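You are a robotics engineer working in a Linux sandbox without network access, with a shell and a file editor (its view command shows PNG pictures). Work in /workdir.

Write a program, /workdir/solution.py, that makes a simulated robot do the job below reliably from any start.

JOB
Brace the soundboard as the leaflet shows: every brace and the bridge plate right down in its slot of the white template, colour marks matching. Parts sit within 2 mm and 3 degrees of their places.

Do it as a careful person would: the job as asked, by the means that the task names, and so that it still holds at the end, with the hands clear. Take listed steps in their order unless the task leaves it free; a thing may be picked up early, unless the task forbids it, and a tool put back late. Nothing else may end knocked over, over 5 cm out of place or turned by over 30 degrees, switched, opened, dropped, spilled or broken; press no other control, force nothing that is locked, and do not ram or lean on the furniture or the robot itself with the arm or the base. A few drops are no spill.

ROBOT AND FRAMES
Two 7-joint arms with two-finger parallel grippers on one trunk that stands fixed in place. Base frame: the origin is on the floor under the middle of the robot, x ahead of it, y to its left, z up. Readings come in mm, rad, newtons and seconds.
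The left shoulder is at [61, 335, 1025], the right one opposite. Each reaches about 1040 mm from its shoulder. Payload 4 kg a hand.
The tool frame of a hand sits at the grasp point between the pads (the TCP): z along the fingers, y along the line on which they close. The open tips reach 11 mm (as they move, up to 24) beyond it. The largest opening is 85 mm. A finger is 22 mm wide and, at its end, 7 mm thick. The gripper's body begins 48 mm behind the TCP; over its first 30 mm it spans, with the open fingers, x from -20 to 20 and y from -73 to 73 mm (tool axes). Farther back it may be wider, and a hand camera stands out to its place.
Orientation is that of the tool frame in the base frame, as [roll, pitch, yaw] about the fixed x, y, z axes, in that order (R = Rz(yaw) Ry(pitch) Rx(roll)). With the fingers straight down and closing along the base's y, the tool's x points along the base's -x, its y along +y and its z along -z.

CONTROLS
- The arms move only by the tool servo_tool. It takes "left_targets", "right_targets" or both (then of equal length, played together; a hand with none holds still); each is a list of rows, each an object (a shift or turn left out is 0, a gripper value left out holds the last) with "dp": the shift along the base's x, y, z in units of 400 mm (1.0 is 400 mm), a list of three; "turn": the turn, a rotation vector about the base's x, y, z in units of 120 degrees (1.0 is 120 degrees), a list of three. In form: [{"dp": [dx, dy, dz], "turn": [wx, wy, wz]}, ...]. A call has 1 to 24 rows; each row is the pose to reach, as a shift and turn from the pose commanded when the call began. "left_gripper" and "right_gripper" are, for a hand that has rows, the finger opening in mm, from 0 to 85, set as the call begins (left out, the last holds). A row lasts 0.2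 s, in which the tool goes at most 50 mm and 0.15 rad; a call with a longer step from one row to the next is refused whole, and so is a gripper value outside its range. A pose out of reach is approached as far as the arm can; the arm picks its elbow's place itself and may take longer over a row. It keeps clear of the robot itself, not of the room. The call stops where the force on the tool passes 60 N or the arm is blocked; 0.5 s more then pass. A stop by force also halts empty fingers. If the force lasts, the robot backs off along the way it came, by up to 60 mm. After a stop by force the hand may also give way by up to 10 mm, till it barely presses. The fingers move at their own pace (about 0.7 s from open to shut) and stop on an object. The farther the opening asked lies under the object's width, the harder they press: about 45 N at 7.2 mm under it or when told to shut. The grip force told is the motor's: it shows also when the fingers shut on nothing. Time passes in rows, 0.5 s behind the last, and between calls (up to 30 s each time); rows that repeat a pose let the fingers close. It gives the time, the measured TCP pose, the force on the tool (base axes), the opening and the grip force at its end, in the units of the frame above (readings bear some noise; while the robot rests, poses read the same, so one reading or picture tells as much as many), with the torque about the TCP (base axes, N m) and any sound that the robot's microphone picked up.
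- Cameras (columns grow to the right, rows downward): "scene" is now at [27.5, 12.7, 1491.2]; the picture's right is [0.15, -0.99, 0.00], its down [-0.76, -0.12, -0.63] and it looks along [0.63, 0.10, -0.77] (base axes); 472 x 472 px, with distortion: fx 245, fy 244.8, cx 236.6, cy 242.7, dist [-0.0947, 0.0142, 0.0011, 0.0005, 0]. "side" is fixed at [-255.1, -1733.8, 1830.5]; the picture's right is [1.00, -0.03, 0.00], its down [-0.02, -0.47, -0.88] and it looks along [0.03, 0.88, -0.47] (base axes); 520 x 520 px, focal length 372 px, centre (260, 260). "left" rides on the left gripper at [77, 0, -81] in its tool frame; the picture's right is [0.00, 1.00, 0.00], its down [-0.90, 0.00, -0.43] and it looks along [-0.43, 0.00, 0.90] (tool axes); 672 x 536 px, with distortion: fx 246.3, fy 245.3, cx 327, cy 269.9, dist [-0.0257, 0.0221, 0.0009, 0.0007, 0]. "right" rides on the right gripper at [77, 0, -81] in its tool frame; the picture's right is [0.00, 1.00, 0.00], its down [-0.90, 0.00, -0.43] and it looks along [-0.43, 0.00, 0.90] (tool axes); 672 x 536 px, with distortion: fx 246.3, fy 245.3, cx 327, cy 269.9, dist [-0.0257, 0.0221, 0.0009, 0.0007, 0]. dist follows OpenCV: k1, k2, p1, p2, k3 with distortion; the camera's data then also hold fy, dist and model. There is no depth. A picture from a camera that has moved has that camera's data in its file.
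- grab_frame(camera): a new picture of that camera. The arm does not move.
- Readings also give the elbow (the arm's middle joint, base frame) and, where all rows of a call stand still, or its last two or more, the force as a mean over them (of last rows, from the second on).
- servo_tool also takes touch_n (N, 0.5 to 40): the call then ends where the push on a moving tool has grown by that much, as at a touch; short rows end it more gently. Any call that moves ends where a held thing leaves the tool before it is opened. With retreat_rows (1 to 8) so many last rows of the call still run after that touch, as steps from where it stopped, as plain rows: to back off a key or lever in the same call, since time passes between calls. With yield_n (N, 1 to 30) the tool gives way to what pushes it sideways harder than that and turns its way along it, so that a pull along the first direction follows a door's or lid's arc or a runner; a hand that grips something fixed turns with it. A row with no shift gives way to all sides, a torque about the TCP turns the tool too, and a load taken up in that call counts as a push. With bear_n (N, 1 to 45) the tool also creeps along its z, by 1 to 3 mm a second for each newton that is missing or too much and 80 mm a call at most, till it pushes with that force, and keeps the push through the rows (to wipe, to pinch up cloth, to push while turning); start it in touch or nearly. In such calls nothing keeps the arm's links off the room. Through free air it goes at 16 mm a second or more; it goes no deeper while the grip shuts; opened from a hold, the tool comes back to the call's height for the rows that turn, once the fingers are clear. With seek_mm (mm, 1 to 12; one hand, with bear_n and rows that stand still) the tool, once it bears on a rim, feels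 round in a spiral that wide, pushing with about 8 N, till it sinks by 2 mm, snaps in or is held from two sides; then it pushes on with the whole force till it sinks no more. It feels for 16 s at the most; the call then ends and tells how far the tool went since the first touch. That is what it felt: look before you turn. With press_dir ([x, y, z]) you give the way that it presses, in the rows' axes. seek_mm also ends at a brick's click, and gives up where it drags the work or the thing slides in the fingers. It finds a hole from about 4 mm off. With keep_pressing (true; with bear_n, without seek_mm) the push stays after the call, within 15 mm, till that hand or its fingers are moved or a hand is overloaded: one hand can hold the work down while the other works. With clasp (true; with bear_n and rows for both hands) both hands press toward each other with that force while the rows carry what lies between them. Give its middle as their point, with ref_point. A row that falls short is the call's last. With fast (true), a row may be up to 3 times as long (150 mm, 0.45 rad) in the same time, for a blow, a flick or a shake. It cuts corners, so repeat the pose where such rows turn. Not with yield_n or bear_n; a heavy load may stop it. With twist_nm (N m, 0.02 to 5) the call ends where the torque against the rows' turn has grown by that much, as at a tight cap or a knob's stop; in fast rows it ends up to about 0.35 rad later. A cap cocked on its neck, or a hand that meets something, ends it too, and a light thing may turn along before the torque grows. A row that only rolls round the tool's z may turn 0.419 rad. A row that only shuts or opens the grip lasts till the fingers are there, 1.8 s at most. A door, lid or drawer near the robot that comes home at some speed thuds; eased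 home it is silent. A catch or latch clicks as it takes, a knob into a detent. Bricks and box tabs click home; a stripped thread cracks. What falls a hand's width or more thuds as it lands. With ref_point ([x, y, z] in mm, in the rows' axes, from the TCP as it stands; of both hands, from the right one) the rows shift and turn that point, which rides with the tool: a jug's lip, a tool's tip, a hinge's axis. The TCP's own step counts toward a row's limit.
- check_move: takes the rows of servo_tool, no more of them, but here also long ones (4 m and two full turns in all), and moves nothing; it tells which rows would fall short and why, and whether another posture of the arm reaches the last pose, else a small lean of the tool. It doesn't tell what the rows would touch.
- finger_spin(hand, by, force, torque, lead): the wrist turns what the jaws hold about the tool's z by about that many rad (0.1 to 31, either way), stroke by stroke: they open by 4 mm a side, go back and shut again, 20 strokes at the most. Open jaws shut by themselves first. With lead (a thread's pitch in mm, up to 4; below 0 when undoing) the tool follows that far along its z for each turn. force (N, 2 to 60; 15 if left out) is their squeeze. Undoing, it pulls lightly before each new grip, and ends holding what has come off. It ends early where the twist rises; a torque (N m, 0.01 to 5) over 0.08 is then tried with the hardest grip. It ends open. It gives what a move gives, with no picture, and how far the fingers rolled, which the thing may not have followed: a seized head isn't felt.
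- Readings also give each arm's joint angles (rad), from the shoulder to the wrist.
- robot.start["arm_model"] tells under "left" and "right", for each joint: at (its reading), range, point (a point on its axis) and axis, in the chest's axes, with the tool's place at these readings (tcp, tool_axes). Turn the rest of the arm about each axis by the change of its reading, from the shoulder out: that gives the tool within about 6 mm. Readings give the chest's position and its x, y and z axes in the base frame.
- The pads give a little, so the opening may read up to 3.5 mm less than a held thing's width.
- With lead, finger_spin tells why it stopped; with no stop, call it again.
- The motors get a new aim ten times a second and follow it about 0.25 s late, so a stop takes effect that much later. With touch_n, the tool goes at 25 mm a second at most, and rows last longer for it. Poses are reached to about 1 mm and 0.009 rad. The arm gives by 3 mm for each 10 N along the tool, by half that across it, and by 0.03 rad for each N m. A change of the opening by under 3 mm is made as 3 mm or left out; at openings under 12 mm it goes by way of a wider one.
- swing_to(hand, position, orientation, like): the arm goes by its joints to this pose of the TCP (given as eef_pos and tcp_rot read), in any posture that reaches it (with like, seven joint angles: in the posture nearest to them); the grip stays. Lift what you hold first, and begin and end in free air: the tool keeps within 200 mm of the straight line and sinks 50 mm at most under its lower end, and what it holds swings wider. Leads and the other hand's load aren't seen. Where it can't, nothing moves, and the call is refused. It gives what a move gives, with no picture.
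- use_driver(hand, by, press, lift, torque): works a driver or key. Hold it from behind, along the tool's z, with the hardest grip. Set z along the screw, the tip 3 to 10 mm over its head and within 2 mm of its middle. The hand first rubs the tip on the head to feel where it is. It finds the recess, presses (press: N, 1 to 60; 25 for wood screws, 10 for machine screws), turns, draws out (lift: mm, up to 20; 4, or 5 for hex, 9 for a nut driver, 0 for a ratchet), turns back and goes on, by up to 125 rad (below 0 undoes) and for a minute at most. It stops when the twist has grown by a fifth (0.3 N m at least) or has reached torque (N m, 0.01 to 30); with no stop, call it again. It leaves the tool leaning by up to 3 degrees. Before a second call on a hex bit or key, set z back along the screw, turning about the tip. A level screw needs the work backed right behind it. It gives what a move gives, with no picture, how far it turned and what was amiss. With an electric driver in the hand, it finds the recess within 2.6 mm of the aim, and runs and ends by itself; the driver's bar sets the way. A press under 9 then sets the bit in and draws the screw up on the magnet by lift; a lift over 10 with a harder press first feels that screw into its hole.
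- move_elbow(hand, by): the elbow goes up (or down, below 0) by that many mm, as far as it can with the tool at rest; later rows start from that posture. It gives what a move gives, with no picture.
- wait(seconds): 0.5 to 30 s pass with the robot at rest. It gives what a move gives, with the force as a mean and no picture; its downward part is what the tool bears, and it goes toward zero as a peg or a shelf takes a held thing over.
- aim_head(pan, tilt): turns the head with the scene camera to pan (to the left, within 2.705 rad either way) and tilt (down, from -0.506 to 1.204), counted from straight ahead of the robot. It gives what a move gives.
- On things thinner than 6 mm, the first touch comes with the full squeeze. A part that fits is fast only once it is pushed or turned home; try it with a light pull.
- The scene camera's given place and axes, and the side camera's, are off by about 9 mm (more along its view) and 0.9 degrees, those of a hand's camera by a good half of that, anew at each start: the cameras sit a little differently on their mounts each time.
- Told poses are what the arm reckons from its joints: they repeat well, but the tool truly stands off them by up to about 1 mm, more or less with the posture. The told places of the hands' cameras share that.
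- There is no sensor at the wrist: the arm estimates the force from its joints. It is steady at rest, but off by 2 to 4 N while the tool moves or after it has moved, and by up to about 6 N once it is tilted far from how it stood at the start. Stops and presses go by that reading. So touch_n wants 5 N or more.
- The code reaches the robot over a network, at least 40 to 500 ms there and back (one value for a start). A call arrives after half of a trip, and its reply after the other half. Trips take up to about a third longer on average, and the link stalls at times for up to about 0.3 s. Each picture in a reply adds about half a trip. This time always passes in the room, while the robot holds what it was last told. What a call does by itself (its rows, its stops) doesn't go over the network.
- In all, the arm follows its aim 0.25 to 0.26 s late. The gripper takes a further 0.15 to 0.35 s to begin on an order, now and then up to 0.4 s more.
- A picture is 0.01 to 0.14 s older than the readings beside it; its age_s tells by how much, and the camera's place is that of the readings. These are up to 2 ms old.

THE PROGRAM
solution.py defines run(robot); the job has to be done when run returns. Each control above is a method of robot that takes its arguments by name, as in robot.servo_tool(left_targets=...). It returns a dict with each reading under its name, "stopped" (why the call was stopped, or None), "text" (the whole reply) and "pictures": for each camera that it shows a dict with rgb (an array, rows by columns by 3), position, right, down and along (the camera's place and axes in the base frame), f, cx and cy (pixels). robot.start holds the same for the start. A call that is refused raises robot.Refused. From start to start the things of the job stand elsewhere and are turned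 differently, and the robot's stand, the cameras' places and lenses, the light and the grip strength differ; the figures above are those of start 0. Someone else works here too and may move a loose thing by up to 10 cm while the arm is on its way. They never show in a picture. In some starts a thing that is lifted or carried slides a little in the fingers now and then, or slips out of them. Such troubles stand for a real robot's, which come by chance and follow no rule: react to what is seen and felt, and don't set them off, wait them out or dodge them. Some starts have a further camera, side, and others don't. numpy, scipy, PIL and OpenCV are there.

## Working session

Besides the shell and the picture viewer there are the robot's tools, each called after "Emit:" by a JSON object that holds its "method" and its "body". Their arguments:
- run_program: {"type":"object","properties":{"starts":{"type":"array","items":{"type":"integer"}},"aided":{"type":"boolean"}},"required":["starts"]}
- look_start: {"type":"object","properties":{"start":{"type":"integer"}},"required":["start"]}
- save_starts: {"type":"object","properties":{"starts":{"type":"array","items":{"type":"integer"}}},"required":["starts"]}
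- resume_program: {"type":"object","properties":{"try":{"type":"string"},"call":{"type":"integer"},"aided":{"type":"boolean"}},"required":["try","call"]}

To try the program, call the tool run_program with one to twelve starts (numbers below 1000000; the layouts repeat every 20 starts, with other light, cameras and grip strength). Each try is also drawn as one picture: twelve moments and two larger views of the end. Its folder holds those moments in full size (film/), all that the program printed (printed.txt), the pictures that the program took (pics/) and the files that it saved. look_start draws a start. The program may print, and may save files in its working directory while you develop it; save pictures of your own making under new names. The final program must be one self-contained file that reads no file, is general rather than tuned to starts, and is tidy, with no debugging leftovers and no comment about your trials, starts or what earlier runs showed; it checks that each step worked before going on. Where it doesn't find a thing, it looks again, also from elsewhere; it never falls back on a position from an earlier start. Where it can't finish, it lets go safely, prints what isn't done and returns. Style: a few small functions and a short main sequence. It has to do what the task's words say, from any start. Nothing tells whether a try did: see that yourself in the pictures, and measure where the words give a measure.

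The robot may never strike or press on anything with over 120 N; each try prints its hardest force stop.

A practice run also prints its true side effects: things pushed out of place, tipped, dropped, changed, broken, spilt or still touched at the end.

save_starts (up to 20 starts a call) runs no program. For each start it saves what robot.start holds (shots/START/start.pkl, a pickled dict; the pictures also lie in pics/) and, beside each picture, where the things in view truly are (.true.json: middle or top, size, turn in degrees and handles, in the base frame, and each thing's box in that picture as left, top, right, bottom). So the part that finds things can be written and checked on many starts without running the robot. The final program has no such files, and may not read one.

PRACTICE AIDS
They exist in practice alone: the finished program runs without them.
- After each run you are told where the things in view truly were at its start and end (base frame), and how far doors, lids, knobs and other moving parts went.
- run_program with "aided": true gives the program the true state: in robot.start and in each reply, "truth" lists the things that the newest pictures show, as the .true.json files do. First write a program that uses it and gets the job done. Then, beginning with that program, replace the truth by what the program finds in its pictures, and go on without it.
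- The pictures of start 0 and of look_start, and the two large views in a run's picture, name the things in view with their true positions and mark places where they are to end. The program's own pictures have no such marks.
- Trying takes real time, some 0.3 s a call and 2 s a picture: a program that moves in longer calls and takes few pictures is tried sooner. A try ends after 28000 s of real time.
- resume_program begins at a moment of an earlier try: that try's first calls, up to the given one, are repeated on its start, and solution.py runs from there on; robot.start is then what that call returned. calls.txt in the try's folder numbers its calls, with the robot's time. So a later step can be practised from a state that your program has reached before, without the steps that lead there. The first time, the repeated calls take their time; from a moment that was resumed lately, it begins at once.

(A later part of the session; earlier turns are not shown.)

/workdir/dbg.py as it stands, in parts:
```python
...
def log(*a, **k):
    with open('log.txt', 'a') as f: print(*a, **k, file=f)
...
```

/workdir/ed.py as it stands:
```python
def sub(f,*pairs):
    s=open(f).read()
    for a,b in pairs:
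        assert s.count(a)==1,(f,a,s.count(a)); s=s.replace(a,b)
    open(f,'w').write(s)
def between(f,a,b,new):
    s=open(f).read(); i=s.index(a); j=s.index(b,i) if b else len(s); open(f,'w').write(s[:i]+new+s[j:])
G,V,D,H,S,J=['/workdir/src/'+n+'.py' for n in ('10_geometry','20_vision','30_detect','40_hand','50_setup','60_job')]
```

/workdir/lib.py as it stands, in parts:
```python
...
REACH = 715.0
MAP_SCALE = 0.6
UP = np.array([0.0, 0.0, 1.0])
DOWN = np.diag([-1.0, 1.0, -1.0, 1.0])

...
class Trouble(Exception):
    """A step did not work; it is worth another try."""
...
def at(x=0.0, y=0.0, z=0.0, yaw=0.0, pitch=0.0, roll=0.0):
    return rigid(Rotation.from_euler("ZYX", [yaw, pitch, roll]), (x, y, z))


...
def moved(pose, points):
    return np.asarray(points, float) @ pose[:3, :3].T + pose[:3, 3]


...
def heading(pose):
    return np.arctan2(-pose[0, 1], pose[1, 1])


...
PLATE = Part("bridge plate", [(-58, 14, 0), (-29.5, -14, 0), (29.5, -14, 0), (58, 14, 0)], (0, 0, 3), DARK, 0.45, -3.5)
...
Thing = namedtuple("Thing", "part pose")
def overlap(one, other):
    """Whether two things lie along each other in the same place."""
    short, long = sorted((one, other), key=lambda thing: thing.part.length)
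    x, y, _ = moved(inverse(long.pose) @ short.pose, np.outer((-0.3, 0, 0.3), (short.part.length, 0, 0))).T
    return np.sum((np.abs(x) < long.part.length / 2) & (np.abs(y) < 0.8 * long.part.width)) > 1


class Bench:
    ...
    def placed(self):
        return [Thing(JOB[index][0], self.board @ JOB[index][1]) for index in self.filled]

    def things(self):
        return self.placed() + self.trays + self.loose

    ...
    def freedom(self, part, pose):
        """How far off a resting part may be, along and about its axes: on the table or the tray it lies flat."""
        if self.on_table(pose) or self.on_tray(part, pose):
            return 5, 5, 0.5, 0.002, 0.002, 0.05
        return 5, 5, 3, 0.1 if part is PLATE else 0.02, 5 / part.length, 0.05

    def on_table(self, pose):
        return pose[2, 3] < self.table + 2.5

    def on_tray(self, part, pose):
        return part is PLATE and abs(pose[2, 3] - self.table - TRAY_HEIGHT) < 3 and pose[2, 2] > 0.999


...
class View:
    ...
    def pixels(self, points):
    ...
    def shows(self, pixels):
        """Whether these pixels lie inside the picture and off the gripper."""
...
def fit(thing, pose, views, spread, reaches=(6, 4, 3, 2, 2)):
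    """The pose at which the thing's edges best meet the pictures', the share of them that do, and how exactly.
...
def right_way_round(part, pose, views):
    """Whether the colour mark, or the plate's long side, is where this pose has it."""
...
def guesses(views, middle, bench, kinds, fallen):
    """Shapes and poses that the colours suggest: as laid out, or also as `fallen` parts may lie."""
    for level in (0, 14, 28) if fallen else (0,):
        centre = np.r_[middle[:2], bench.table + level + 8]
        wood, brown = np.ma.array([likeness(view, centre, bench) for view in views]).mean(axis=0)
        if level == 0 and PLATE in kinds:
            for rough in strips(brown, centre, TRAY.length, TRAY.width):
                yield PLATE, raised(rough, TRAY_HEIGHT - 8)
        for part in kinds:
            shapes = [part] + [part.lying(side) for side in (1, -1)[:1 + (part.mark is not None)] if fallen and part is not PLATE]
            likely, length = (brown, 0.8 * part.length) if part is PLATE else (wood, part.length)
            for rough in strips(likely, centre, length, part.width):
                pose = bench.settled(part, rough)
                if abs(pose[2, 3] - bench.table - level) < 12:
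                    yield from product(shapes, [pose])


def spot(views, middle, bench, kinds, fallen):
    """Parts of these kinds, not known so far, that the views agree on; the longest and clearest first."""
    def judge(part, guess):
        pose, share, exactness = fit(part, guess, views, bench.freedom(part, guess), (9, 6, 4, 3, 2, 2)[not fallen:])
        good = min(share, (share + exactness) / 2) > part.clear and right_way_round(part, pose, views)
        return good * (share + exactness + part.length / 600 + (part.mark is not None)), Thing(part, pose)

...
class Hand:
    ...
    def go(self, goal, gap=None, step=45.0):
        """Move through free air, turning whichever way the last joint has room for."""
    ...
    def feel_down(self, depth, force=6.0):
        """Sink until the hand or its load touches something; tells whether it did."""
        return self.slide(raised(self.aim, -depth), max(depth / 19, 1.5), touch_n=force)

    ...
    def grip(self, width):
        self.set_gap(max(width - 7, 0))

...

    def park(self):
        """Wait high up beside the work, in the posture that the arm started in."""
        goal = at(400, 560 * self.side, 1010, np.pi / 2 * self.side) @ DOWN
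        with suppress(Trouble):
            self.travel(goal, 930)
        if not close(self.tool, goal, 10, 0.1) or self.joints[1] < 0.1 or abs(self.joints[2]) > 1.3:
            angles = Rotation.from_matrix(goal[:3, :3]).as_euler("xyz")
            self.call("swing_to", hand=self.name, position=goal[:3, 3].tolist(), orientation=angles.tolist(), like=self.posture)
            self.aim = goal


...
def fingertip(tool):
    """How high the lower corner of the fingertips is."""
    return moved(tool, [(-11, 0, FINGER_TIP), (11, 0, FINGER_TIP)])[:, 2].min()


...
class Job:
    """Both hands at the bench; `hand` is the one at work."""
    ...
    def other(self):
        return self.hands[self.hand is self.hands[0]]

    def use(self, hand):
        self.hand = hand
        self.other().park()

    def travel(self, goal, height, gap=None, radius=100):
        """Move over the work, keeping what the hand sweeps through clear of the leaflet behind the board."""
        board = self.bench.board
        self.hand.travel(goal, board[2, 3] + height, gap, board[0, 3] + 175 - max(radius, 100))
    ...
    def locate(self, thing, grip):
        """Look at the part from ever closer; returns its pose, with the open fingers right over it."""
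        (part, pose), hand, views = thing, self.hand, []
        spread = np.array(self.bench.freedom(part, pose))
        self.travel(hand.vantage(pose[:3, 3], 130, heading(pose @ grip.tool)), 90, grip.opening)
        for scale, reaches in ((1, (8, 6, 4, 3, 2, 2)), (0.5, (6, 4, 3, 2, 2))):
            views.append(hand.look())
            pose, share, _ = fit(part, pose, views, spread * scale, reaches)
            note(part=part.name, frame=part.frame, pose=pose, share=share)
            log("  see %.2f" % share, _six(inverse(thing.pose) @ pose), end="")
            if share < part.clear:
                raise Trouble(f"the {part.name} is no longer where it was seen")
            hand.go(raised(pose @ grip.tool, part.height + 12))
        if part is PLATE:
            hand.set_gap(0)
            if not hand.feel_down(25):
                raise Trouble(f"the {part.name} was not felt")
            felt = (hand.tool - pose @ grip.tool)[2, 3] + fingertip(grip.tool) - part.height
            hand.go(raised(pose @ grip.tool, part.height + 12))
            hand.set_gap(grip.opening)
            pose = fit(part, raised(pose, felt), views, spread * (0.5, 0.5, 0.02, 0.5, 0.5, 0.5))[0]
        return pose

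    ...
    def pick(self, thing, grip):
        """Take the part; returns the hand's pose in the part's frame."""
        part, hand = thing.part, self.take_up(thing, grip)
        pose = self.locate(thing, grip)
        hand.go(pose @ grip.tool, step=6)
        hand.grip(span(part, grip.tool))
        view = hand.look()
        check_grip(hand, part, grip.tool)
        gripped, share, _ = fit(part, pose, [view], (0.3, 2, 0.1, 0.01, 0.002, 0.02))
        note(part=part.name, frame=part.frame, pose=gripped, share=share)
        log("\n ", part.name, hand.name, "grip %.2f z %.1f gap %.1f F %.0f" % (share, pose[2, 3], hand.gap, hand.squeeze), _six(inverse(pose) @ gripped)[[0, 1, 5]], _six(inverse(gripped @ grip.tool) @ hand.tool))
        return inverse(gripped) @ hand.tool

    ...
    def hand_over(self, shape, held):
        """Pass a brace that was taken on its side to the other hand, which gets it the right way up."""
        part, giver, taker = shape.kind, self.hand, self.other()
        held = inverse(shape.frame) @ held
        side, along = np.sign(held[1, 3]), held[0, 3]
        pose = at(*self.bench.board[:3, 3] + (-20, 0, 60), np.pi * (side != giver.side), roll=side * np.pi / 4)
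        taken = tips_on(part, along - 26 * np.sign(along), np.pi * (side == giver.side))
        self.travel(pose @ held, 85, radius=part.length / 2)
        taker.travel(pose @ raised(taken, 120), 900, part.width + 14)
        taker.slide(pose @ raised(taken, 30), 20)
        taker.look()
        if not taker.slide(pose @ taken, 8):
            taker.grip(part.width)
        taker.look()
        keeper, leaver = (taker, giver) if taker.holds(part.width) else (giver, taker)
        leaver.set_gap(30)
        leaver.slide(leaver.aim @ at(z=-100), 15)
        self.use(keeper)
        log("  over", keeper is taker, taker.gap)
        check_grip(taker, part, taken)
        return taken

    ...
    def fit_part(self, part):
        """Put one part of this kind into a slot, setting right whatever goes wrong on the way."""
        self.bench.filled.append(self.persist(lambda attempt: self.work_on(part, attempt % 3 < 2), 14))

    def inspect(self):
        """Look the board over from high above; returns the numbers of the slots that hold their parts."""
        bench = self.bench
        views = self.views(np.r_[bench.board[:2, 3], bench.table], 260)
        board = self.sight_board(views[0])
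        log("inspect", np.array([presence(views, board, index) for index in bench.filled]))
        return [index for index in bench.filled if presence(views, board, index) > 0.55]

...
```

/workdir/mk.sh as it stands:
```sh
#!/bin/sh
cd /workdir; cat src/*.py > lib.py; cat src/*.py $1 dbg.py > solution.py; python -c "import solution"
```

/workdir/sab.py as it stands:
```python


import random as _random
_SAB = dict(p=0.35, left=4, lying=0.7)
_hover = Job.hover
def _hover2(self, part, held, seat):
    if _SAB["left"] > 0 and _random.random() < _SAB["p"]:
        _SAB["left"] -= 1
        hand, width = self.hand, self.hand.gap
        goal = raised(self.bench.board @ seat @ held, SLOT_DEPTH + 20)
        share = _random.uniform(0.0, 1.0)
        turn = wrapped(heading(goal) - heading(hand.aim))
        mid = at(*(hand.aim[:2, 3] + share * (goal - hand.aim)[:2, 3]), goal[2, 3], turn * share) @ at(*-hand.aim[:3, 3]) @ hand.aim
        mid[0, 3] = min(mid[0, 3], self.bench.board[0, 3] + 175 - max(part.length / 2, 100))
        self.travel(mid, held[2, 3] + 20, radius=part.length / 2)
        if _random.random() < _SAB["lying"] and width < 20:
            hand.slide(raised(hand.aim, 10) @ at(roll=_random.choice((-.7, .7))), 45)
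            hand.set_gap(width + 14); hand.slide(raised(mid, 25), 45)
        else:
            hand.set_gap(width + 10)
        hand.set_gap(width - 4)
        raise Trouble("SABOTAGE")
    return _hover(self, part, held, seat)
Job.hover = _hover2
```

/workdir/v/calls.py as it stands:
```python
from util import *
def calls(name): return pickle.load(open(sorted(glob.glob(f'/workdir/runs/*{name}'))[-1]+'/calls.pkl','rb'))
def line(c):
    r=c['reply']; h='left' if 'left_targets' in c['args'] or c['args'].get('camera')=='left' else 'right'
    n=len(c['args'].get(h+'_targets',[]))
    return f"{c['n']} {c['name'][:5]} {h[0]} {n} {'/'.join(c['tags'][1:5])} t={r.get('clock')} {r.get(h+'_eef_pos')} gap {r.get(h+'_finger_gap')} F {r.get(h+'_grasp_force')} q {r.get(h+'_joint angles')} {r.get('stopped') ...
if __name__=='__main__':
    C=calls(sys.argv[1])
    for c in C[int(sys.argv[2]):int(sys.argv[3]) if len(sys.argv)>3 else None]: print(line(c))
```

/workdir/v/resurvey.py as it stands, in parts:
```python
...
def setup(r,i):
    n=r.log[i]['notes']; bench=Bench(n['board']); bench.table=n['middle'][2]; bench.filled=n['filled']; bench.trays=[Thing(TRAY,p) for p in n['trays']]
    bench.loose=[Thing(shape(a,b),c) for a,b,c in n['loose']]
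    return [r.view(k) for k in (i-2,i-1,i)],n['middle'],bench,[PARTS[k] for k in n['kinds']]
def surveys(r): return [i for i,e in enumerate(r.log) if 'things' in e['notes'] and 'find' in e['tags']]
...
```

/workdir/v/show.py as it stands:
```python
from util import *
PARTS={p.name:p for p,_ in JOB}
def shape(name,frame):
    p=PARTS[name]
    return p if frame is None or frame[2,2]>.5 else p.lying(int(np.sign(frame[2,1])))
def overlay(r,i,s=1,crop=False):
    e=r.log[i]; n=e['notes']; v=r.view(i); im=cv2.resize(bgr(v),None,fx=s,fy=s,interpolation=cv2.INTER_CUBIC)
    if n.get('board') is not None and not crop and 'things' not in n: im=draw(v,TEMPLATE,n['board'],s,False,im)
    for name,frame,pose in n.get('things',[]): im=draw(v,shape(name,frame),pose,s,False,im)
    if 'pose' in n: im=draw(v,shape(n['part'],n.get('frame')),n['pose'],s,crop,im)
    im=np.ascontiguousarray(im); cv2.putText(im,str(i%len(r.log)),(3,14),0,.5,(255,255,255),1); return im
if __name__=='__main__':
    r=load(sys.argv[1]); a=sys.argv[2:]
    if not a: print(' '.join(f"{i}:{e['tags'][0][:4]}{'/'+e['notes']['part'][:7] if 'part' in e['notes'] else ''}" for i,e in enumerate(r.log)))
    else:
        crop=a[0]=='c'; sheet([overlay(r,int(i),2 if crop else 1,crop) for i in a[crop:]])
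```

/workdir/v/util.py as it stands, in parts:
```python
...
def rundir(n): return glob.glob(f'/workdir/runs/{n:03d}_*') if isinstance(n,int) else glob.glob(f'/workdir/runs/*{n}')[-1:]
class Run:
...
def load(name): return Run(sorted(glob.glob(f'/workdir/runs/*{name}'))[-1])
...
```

View /workdir/v/a.png

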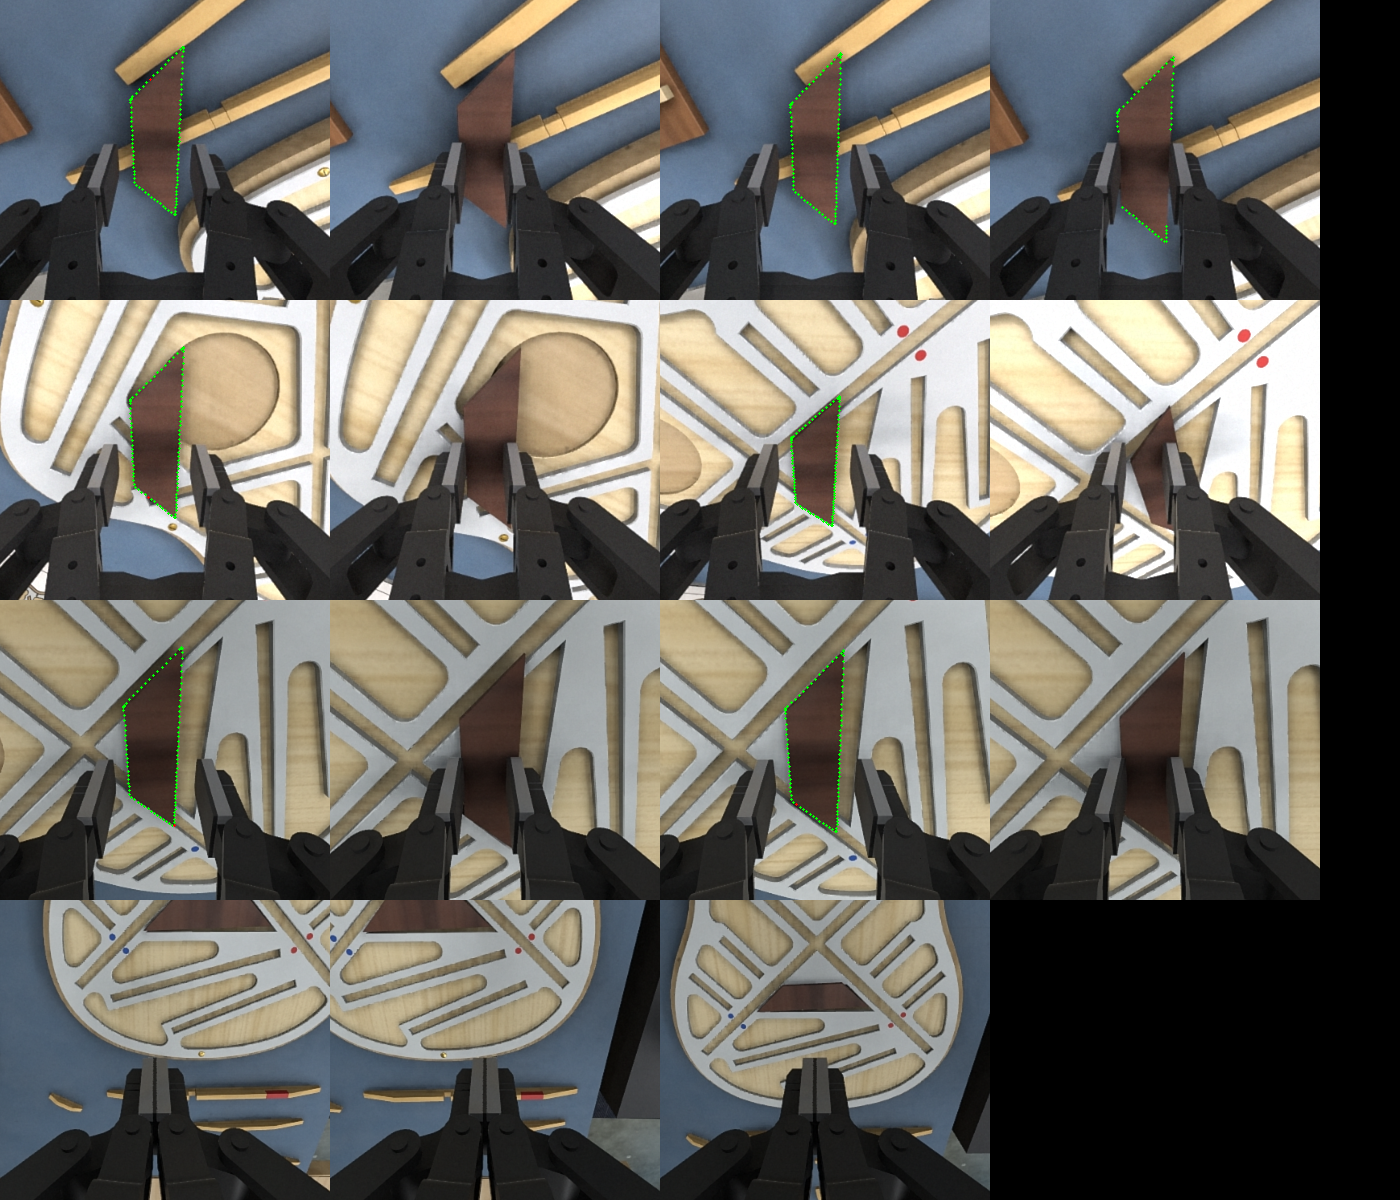

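```bash
cd /workdir/v; cat resurvey.py; cat hunt.py
```

```text
from show import *
import lib
def setup(r,i):
    n=r.log[i]['notes']; bench=Bench(n['board']); bench.table=n['middle'][2]; bench.filled=n['filled']; bench.trays=[Thing(TRAY,p) for p in n['trays']]
    bench.loose=[Thing(shape(a,b),c) for a,b,c in n['loose']]
    return [r.view(k) for k in (i-2,i-1,i)],n['middle'],bench,[PARTS[k] for k in n['kinds']]
def surveys(r): return [i for i,e in enumerate(r.log) if 'things' in e['notes'] and 'find' in e['tags']]
if __name__=='__main__':
    r=load(sys.argv[1]); ims=[]
    for k in sys.argv[2:]:
        i=surveys(r)[int(k)]; views,mid,bench,kinds=setup(r,i); print('survey',k,'view',i,mid)
        for part,rough in guesses(views,mid,bench,kinds,True):
            whole=any(v.shows(v.pixels(moved(rough,part.corners))).all() for v in views)
            for g in (rough,rough@at(yaw=np.pi)):
                if right_way_round(part,g,views):
                    p,s,e=fit(part,g,views,bench.freedom(part,g)); print('  ','~' if part is not part.kind else ' ',g[:3,3].round(),'%.0f %.2f'%(np.degrees(heading(g)),g[2,0]),whole,'%.2f %.2f'%(s,e),six(inverse(g)@p).round())
        c=np.r_[mid[:2],bench.table+36]; m=np.ma.array([likeness(v,c,bench) for v in views]).mean(axis=0).filled(0.3)[int(kinds[0] is PLATE)]
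        ims+=[views[0].from_above(c,400,MAP_SCALE)[0][100:-100,100:-100,::-1],m[100:-100,100:-100]*255]
    sheet(ims,W=1130)
from resurvey import *
def hunt(name,ks,where,R=170,sc=1.0,quiet=True,pics=True):
    r=load(name); S=surveys(r); ims=[]
    for k in ks:
        i=S[k]; views,mid,bench,kinds=setup(r,i); print(name,'survey',k,i,mid.round(),[(t.part.name[:5]+'~'*(t.part is not t.part.kind),t.pose[:3,3].round()) for t in spot(views,mid,bench,kinds,True)])
        if not pics: continue
        for part,rough in guesses(views,mid,bench,kinds,True):
            if np.linalg.norm(rough[:2,3]-where)>30: continue
            whole=np.any([v.shows(v.pixels(moved(rough,part.corners))) for v in views],axis=0).all()
            for g in (rough,rough@at(yaw=np.pi)):
                p,s,e=fit(part,g,views,bench.freedom(part,g),(9,6,4,3,2,2))
                if not quiet or s>.4: print('  ','~' if part is not part.kind else ' ',g[:3,3].round(),'%.0f %.2f'%(np.degrees(heading(g)),g[2,0]),int(whole),int(right_way_round(part,p,views)),'%.2f %.2f'%(s,e),six(inverse(g)@p).round())
        c=np.r_[where,bench.table+36]; m=np.ma.array([likeness(v,c,bench) for v in views]).mean(axis=0).filled(0.3)[int(kinds[0] is PLATE)]
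        h=int(R*MAP_SCALE); im=views[2].from_above(c,R,sc)[0][...,::-1]
        ims+=[im,cv2.resize(m[240-h:241+h,240-h:241+h]*255,im.shape[:2],interpolation=0)]
    return ims
if __name__=='__main__':
    sheet(hunt(sys.argv[1],eval(sys.argv[2]),eval(sys.argv[3]),*[eval(a) for a in sys.argv[4:]]))
```

```bash
cd /workdir/v; python hunt.py 026_start133 [12,13,15] "(405,185)" 100 1.5 False
```

```text
026_start133 survey 12 76 [428. 183. 740.] [('bridg', array([404., 185., 766.]))]
     [408. 184. 767.] -0 0.00 1 1 0.77 0.36 [  -4.    1.   -1. -123.    1.    2.]
     [408. 184. 767.] 180 0.00 1 0 0.37 0.29 [-2. -1. -1. 92. 46. -7.]
026_start133 survey 13 79 [404. 185. 740.] []
     [406. 183. 767.] -0 0.00 1 1 0.54 0.23 [  -2.    2.   -1. -142.   16.    3.]
     [406. 183. 767.] 180 0.00 1 0 0.11 0.17 [  0.  -1.   1. 131. -14.  29.]
026_start133 survey 15 85 [404. 185. 740.] []
     [406. 183. 767.] -0 0.00 1 1 0.51 0.21 [  -2.    2.   -1. -165.    3.    3.]
     [406. 183. 767.] 180 0.00 1 0 0.19 0.15 [ -3.  -2.   0. 163. -19.  29.]
```

View /workdir/v/a.png

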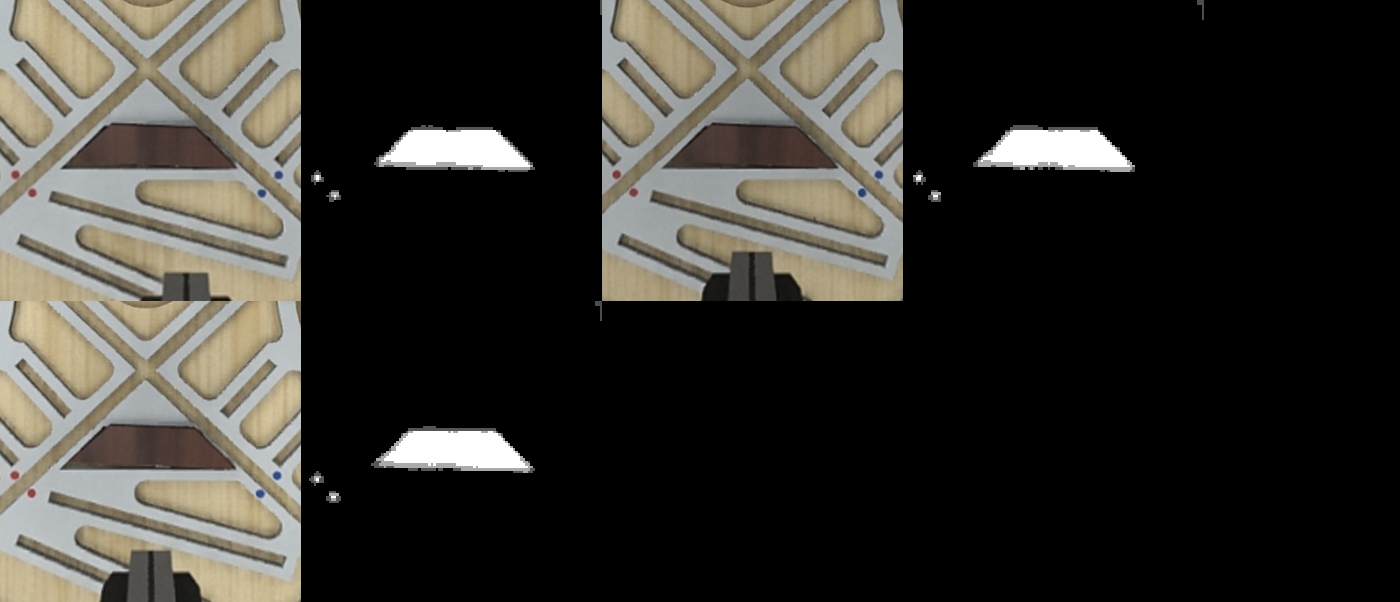

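```bash
cd /workdir/v; nproc; cat > len.py <<'E'
from resurvey import *
from multiprocessing import Pool
def one(a):
    d,i=a; r=Run(d); views,mid,bench,kinds=setup(r,i); out=[]
    # where the part was gripped next
    nxt=[e['notes']['pose'][:3,3] for e in r.log[i:] if 'pose' in e['notes'] and e['notes']['part']==kinds[0].name and e['tags'][0]=='locate']
    braces=[t for t in bench.placed() if t.part is not PLATE]
    for part,rough in guesses(views,mid,bench,kinds,True):
        if not np.any([v.shows(v.pixels(moved(rough,part.corners))) for v in views],axis=0).all(): continue
        for g in (rough,rough@at(yaw=np.pi)):
            p,s,e=fit(part,g,views,bench.freedom(part,g),(9,6,4,3,2,2))
            if bench.on_table(p) or bench.on_tray(part,p) or not right_way_round(part,p,views): continue
            if any(overlap(Thing(part,p),o) for o in braces): continue
            q=min(s,(s+e)/2)/part.clear
            if q>.6: out.append((d[-12:],i,part.kind.name[:7],round(q,2),p[:3,3].round().tolist(),bool(nxt) and np.linalg.norm(nxt[0][:2]-p[:2,3])<12))
    return out
if __name__=='__main__':
    jobs=[]
    for n in (24,25,26):
        for d in rundir(n):
            r=Run(d); jobs+=[(d,i) for i in surveys(r) if 'search' in r.log[i]['tags'] and r.log[i-2]['tags']==r.log[i]['tags'] and 'things' not in r.log[i-2]['notes']]
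    print(len(jobs))
    cv2.setNumThreads(1)
    R=sum(Pool(4).map(one,jobs),[]); pickle.dump(R,open('len.pkl','wb'))
E
sed -i "s/and 'find' in e\['tags'\]\]/and ('find' in e['tags'] or 'search' in e['tags'])]/" resurvey.py
OMP_NUM_THREADS=1 timeout 570 python len.py; python - <<'E'
import pickle
R=pickle.load(open('/workdir/v/len.pkl','rb'))
best={}
for d,i,n,q,p,t in R:
    k=(d,i,n,t,None if t else (round(p[0]/20),round(p[1]/20))); 
    if q>best.get(k,(0,))[0]: best[k]=(q,p)
print('true',sorted(v[0] for k,v in best.items() if k[3]))
for k,v in sorted(best.items(),key=lambda x:-x[1][0]):
    if not k[3]: print(k[:3],v)
E
```

```text
2
188
true [np.float64(0.94), np.float64(1.02), np.float64(1.05), np.float64(1.05), np.float64(1.1), np.float64(1.12), np.float64(1.15), np.float64(1.16), np.float64(1.17), np.float64(1.17), np.float64(1.18), np.float64(1.19), np.float64(1.2), np.float64(1.22), np.float64(1.22), np.float64(1.22), np.float64(1.27), np.float64(1.28), np.float64(1.3), np.float64(1.32), np.float64(1.33), np.float64(1.4), np.float64(1.46), np.float64(1.47), np.float64(1.51), np.float64(1.54), np.float64(1.59), np.float64(1.59), np.float64(1.59), np.float64(1.61), np.float64(1.61), np.float64(1.62), np.float64(1.62), np.float64(1.63), np.float64(1.63), np.float64(1.63), np.float64(1.63), np.float64(1.64), np.float64(1.64), np.float64(1.64), np.float64(1.64), np.float64(1.64), np.float64(1.64), np.float64(1.64), np.float64(1.64), np.float64(1.65), np.float64(1.65), np.float64(1.65), np.float64(1.66), np.float64(1.66), np.float64(1.67), np.float64(1.67), np.float64(1.68), np.float64(1.7), np.float64(1.7), np.float64(1.73), np.float64(1.78), np.float64(1.78), np.float64(1.88), np.float64(1.9), np.float64(1.9), np.float64(1.94), np.float64(1.95), np.float64(1.95),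 np.float64(1.96), np.float64(1.96), np.float64(1.98), np.float64(1.98), np.float64(1.99), np.float64(2.02), np.float64(2.03), np.float64(2.04), np.float64(2.04), np.float64(2.05), np.float64(2.06), np.float64(2.06), np.float64(2.08), np.float64(2.08), np.float64(2.09), np.float64(2.12), np.float64(2.13), np.float64(2.14), np.float64(2.16)]
('026_start133', 82, 'bridge ') (np.float64(1.81), [404.0, 185.0, 767.0])
('025_start108', 65, 'short b') (np.float64(1.79), [675.0, 370.0, 743.0])
('026_start129', 144, 'short b') (np.float64(1.76), [565.0, -317.0, 743.0])
('026_start133', 136, 'bridge ') (np.float64(1.75), [404.0, 185.0, 766.0])
('026_start133', 109, 'bridge ') (np.float64(1.66), [405.0, 185.0, 767.0])
('026_start133', 76, 'bridge ') (np.float64(1.26), [404.0, 185.0, 766.0])
('026_start129', 129, 'short b') (np.float64(1.21), [494.0, 166.0, 774.0])
('025_start108', 65, 'short b') (np.float64(1.2), [667.0, 307.0, 744.0])
('026_start129', 150, 'short b') (np.float64(1.2), [564.0, -315.0, 745.0])
('026_start129', 173, 'short b') (np.float64(1.16), [494.0, 166.0, 773.0])
('026_start126', 123, 'short b') (np.float64(1.14), [603.0, -365.0, 746.0])
('026_start129', 76, 'short b') (np.float64(1.12), [500.0, -377.0, 744.0])
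('026_start129', 135, 'short b') (np.float64(1.1), [494.0, 165.0, 775.0])
('026_start129', 267, 'short b') (np.float64(1.04), [494.0, 166.0, 775.0])
('026_start129', 252, 'short b') (np.float64(0.99), [496.0, 166.0, 772.0])
('026_start133', 112, 'bridge ') (np.float64(0.98), [404.0, 185.0, 767.0])
('026_start129', 240, 'short b') (np.float64(0.96), [495.0, 167.0, 771.0])
('026_start129', 294, 'short b') (np.float64(0.96), [492.0, 155.0, 774.0])
('026_start129', 79, 'short b') (np.float64(0.93), [501.0, -377.0, 743.0])
('025_start109', 72, 'long to') (np.float64(0.91), [493.0, 347.0, 743.0])
('025_start109', 94, 'long to') (np.float64(0.91), [494.0, 347.0, 743.0])
('025_start109', 94, 'long to') (np.float64(0.91), [530.0, 338.0, 743.0])
('026_start129', 179, 'short b') (np.float64(0.9), [495.0, 166.0, 774.0])
('026_start126', 86, 'long to') (np.float64(0.89), [630.0, -54.0, 769.0])
('026_start129', 76, 'short b') (np.float64(0.88), [564.0, -319.0, 744.0])
('026_start129', 237, 'short b') (np.float64(0.86), [492.0, 156.0, 772.0])
('026_start126', 86, 'long to') (np.float64(0.86), [573.0, -58.0, 768.0])
('026_start133', 79, 'bridge ') (np.float64(0.85), [404.0, 185.0, 766.0])
('026_start133', 139, 'bridge ') (np.float64(0.81), [404.0, 185.0, 766.0])
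('026_start133', 85, 'bridge ') (np.float64(0.8), [404.0, 185.0, 766.0])
('026_start129', 217, 'short b') (np.float64(0.77), [494.0, 154.0, 772.0])
('025_start109', 78, 'long to') (np.float64(0.76), [692.0, 291.0, 743.0])
('025_start109', 100, 'long to') (np.float64(0.76), [690.0, 292.0, 744.0])
('025_start108', 68, 'short b') (np.float64(0.75), [675.0, 372.0, 746.0])
('026_start133', 121, 'bridge ') (np.float64(0.75), [403.0, 187.0, 773.0])
('026_start129', 200, 'short b') (np.float64(0.73), [494.0, 154.0, 773.0])
('026_start129', 303, 'short b') (np.float64(0.73), [491.0, 158.0, 778.0])
('026_start129', 279, 'short b') (np.float64(0.72), [494.0, 165.0, 774.0])
('026_start129', 188, 'short b') (np.float64(0.71), [495.0, 166.0, 774.0])
('025_start109', 56, 'long to') (np.float64(0.7), [690.0, 291.0, 745.0])
('026_start129', 138, 'short b') (np.float64(0.7), [493.0, 156.0, 771.0])
('026_start126', 89, 'long to') (np.float64(0.68), [590.0, -59.0, 760.0])
('025_start108', 68, 'short b') (np.float64(0.66), [675.0, 370.0, 743.0])
('025_start109', 78, 'long to') (np.float64(0.63), [494.0, 345.0, 745.0])
('025_start109', 72, 'long to') (np.float64(0.61), [690.0, 292.0, 746.0])
('026_start133', 124, 'bridge ') (np.float64(0.61), [524.0, -203.0, 754.0])
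('026_start126', 89, 'long to') (np.float64(0.61), [630.0, -54.0, 768.0])
('026_start129', 279, 'short b') (np.float64(0.6), [490.0, 158.0, 779.0])
```

```bash
cd /workdir/v; python - <<'E'
from show import *
for d in sorted(glob.glob('/workdir/runs/02*')):
    try: r=Run(d)
    except Exception: continue
    out=[]
    for i,e in enumerate(r.log):
        n=e['notes']
        for t in n.get('things',[]):
            if t[0]=='bridge plate' and abs(t[2][2,3]-757)>1.5: out.append('S%d z%.1f r%.0f p%.0f'%(i,t[2][2,3],1000*t[2][2,1],1000*t[2][2,0]))
        if n.get('part')=='bridge plate' and e['tags'][0]=='locate' and i>22: p=n['pose']; out.append('[z%.1f r%.0f p%.0f]'%(p[2,3],1000*p[2,1],1000*p[2,0]))
    if out: print(d[-12:],' '.join(out))
E
```

```text
/020_start55 S20 z766.4 r3 p-12 S26 z766.6 r31 p-3 S47 z767.6 r-9 p-8 S50 z768.0 r-5 p8 [z766.6 r35 p-10] [z767.2 r23 p-8]
/024_start55 S32 z766.7 r11 p-3 S57 z767.5 r29 p-1 S82 z766.1 r17 p11 S107 z766.8 r13 p8 S132 z767.0 r20 p-10 S157 z767.1 r12 p-6 S182 z767.6 r13 p-8 S207 z766.6 r12 p5 S232 z767.4 r4 p-3 S257 z767.6 r24 p2 S282 z767.0 r24 p7 S307 z766.6 r32 p-3 S332 z767.0 r15 p4
026_start133 S22 z767.1 r3 p2 S25 z767.6 r-6 p1 [z769.2 r102 p21] [z767.5 r66 p-6] S31 z766.7 r-8 p-4 S34 z767.8 r8 p-10 [z772.7 r141 p26] [z768.1 r65 p11] S40 z767.2 r30 p-1 S43 z767.2 r23 p3 [z773.2 r207 p43] [z768.4 r104 p27] S49 z767.7 r4 p-5 S52 z766.7 r13 p-1 [z766.2 r49 p-14] [z767.6 r35 p-16] S58 z766.9 r0 p-0 S61 z767.4 r17 p-6 [z766.7 r41 p-10] [z768.6 r63 p-24] S67 z766.9 r22 p-17 S70 z767.2 r8 p-7 [z765.9 r51 p-15] [z768.1 r35 p-14] S76 z766.3 r-123 p-1 S82 z766.7 r-110 p-11 S109 z767.0 r-150 p-20 S136 z766.3 r-144 p-11
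026_start138 S22 z754.0 r-0 p0 S25 z753.7 r-0 p20 [z753.8 r0 p20] [z753.7 r-0 p20] S31 z753.7 r-0 p10 S34 z753.9 r0 p0 [z753.9 r0 p0] [z754.0 r0 p0] S40 z753.8 r-0 p0 S43 z753.9 r-0 p30 [z753.9 r-0 p30] [z753.8 r-0 p30] S49 z753.7 r-0 p0 S52 z753.7 r1 p11 [z753.7 r1 p11] [z753.9 r1 p11] S58 z754.0 r1 p10 S61 z754.0 r1 p11 [z754.0 r1 p11] [z754.1 r1 p11] S67 z752.3 r6 p73 S70 z753.9 r-5 p40 [z753.9 r-5 p40] [z754.0 r-5 p40] S76 z767.3 r4 p-7 S79 z766.5 r-3 p1 [z765.4 r15 p-10] [z767.0 r35 p-18] S85 z765.6 r10 p11 S88 z766.8 r-4 p1 [z765.1 r30 p-10] [z767.7 r56 p-23] S94 z765.9 r-92 p90 S97 z765.9 r-106 p97 [z765.1 r-109 p97] [z765.1 r-106 p90] S103 z767.1 r37 p-10 S106 z765.8 r38 p5 [z769.5 r49 p37] [z768.4 r39 p-18] S112 z766.1 r32 p-2 S115 z766.1 r8 p-0 [z766.0 r44 p-11] [z768.2 r50 p-17] S121 z766.9 r-4 p2 S124 z767.1 r-3 p3 [z766.2 r6 p-3] [z767.6 r36 p-12] S130 z767.2 r50 p-2 S133 z768.0 r16 p-3 S133 z739.2 r-0 p-0 [z767.0 r31 p-16] [z768.5 r55 p-23]
```

```bash
cd /workdir; python - <<'E'
from ed import *
sub(G,('''        if self.on_table(pose) or self.on_tray(part, pose):
            return 5, 5, 0.5, 0.002, 0.002, 0.05
        return 5, 5, 3, 0.1 if part is PLATE else 0.02, 5 / part.length, 0.05
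''','''        if self.on_table(pose) or self.on_tray(part, pose):
            return 5, 5, 0.5, 0.002, 0.002, 0.05
        return 5, 5, 3, 0.003 if part is PLATE else 0.02, 5 / part.length, 0.05

    def clearness(self, part, pose):
        """The share of a resting part's edges that has to show: less where it lies among other things."""
        return part.clear * (1 if self.on_table(pose) or self.on_tray(part, pose) else 0.7)
'''),("TRAY_HEIGHT) < 3 and","TRAY_HEIGHT) < 1.8 and"))
sub(D,("""                if abs(pose[2, 3] - bench.table - level) < 12:
                    yield from product(shapes, [pose])""","""                rolls = (0, 0.13, -0.13) if part is PLATE and not bench.on_table(pose) else (0,)
                if abs(pose[2, 3] - bench.table - level) < 12:
                    yield from product(shapes, [pose @ at(roll=roll) for roll in rolls])"""),
("> part.clear and right_way_round","> bench.clearness(part, guess) and right_way_round"))
sub(H,("""    def park(self):""","""    def awkward(self):
        \"\"\"Whether the arm has left its usual posture.\"\"\"
        return self.joints[1] < 0.1 or abs(self.joints[2]) > 1.3 or self.joints[5] < 0

    def park(self):"""),("or self.joints[1] < 0.1 or abs(self.joints[2]) > 1.3:\n            angles","or self.awkward():\n            angles"))
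sub(J,("""        self.other().park()

    def travel""","""        self.other().park()
        if hand.awkward():
            hand.park()

    def travel"""),
("            if share < part.clear:\n                raise Trouble(f\"the {part.name} is no longer","            if share < self.bench.clearness(*thing):\n                raise Trouble(f\"the {part.name} is no longer"),
("""        hand.go(pose @ grip.tool, step=6)
""","""        hand.go(pose @ grip.tool, step=6)
        if part is PLATE and fingertip(grip.tool) > -1.5:
            hand.feel_down(4)
"""),
("""        self.travel(pose @ held, 85, radius=part.length / 2)
""","""        self.travel(at(*(pose @ held)[:3, 3], heading(pose @ held)) @ DOWN, 85, radius=part.length / 2)
        giver.go(pose @ held, step=25)
"""))
E
./mk.sh; cd v; python - <<'E'
from resurvey import *
for name in('026_start133','026_start138','024_start55'):
    r=load(name); out=[]
    for i in surveys(r)[:22]:
        if 'search' not in r.log[i]['tags']: continue
        old=[t for t in r.log[i]['notes']['things']]
        if not old and name!='026_start133': continue
        views,mid,bench,kinds=setup(r,i)
        if kinds[0] is not PLATE: continue
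        out.append((i,[(t.pose[:3,3].round().astype(int).tolist(),int(1000*t.pose[2,1])) for t in spot(views,mid,bench,kinds,True)]))
    print(name,out)
# how often is the working arm awkward
from calls import *
for d in rundir(25):
    C=pickle.load(open(d+'/calls.pkl','rb')); Q=np.array([c['reply'][h+'_joint angles'] for c in C if c['name']=='servo_tool' for h in('left','right') if h+'_targets' in c['args']])
    print(d[-4:],Q[:,1].min(),np.abs(Q[:,2]).max(),Q[:,5].min(),((Q[:,1]<.1)|(np.abs(Q[:,2])>1.3)|(Q[:,5]<0)).sum())
E
```

```text
026_start133 [(22, [([406, 170, 767], 0)]), (25, [([406, 170, 768], 0)]), (31, [([406, 173, 766], 129)]), (34, [([406, 172, 769], -128)]), (40, [([406, 174, 767], 0)]), (43, [([406, 174, 767], 0)]), (49, [([406, 176, 768], 0)]), (52, [([406, 176, 767], 0)]), (58, [([406, 179, 766], 129)]), (61, [([406, 179, 767], 0)]), (67, [([406, 181, 767], 128)]), (70, [([406, 181, 768], -128)]), (76, [([404, 185, 765], 0)]), (79, [([404, 185, 765], 0)]), (82, [([404, 185, 766], 0)]), (85, [([404, 185, 764], 129)]), (88, []), (91, []), (94, []), (97, [])]
026_start138 [(22, [([627, -271, 754], -127)]), (25, [([627, -270, 753], 0)]), (31, [([628, -271, 753], -129)]), (34, [([628, -270, 754], 0)]), (40, [([628, -271, 754], -128)]), (43, [([628, -270, 753], 128)]), (49, [([632, -272, 753], 0)]), (52, [([632, -272, 753], 1)]), (58, [([633, -272, 754], 2)]), (61, [([633, -273, 754], -126)]), (67, [([638, -274, 753], -122)]), (70, [([638, -274, 754], -5)]), (76, [([594, -115, 768], -129)]), (79, [([594, -115, 766], 0)]), (85, [([593, -113, 766], -1)]), (88, [([593, -113, 767], -129)]), (94, [([590, -109, 766], -136)]), (97, [([590, -109, 766], -136)]), (103, [([557, 15, 768], -129)]), (106, [([556, 15, 766], 0)]), (112, [([556, 27, 766], 128)]), (115, [([556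, 26, 766], 0)])]
024_start55 []
t103 0.19 1.239 0.169 0
t119 0.222 1.171 0.396 0
t117 0.185 1.114 0.326 0
t111 0.23 1.333 0.365 1
t108 0.218 0.941 0.503 0
t116 0.239 1.222 0.469 0
t114 0.26 1.052 0.499 0
t105 0.155 1.316 0.239 1
t100 0.241 0.953 0.473 0
t109 0.059 1.108 0.553 3
```

```bash
cd /workdir; python - <<'E'
from ed import *
sub(G,("0.003 if part is PLATE else 0.02","0.1 if part is PLATE else 0.02"))
sub(D,("""                rolls = (0, 0.13, -0.13) if part is PLATE and not bench.on_table(pose) else (0,)
""",""),("[pose @ at(roll=roll) for roll in rolls])","[pose])"),
("""        return good * (share""","""        pose = pose @ at(roll=-pose[2, 1] if abs(pose[2, 1]) < LEAST_ROLL else 0)
        return good * (share"""))
sub(G,("MAP_SCALE = 0.6\n","MAP_SCALE = 0.6\nLEAST_ROLL = 0.07\n"))
sub(J,("spread = np.array(self.bench.freedom(part, pose))","spread = np.multiply(self.bench.freedom(part, pose), (1, 1, 1, 0.02, 1, 1))"))
sub(H,("self.joints[1] < 0.1 or abs(self.joints[2]) > 1.3 or","self.joints[1] < 0.1 or abs(self.joints[2]) > 1.3 or"))
E
cat > sab_plate.py <<'E'
E
sed 's/_SAB = dict(p=0.35, left=4, lying=0.7)/_SAB = dict(p=0.8, left=3, lying=0.7)/' sab.py > sab_plate.py; ./mk.sh sab_plate.py
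```

```text
(no output)
```

```bash
cd /workdir; cat >> sab_plate.py <<'E'
def _only(self):
    self.fit_part(PLATE); self.inspect()
Job.fill_slots = _only
E
./mk.sh sab_plate.py
```

```text
(no output)
```

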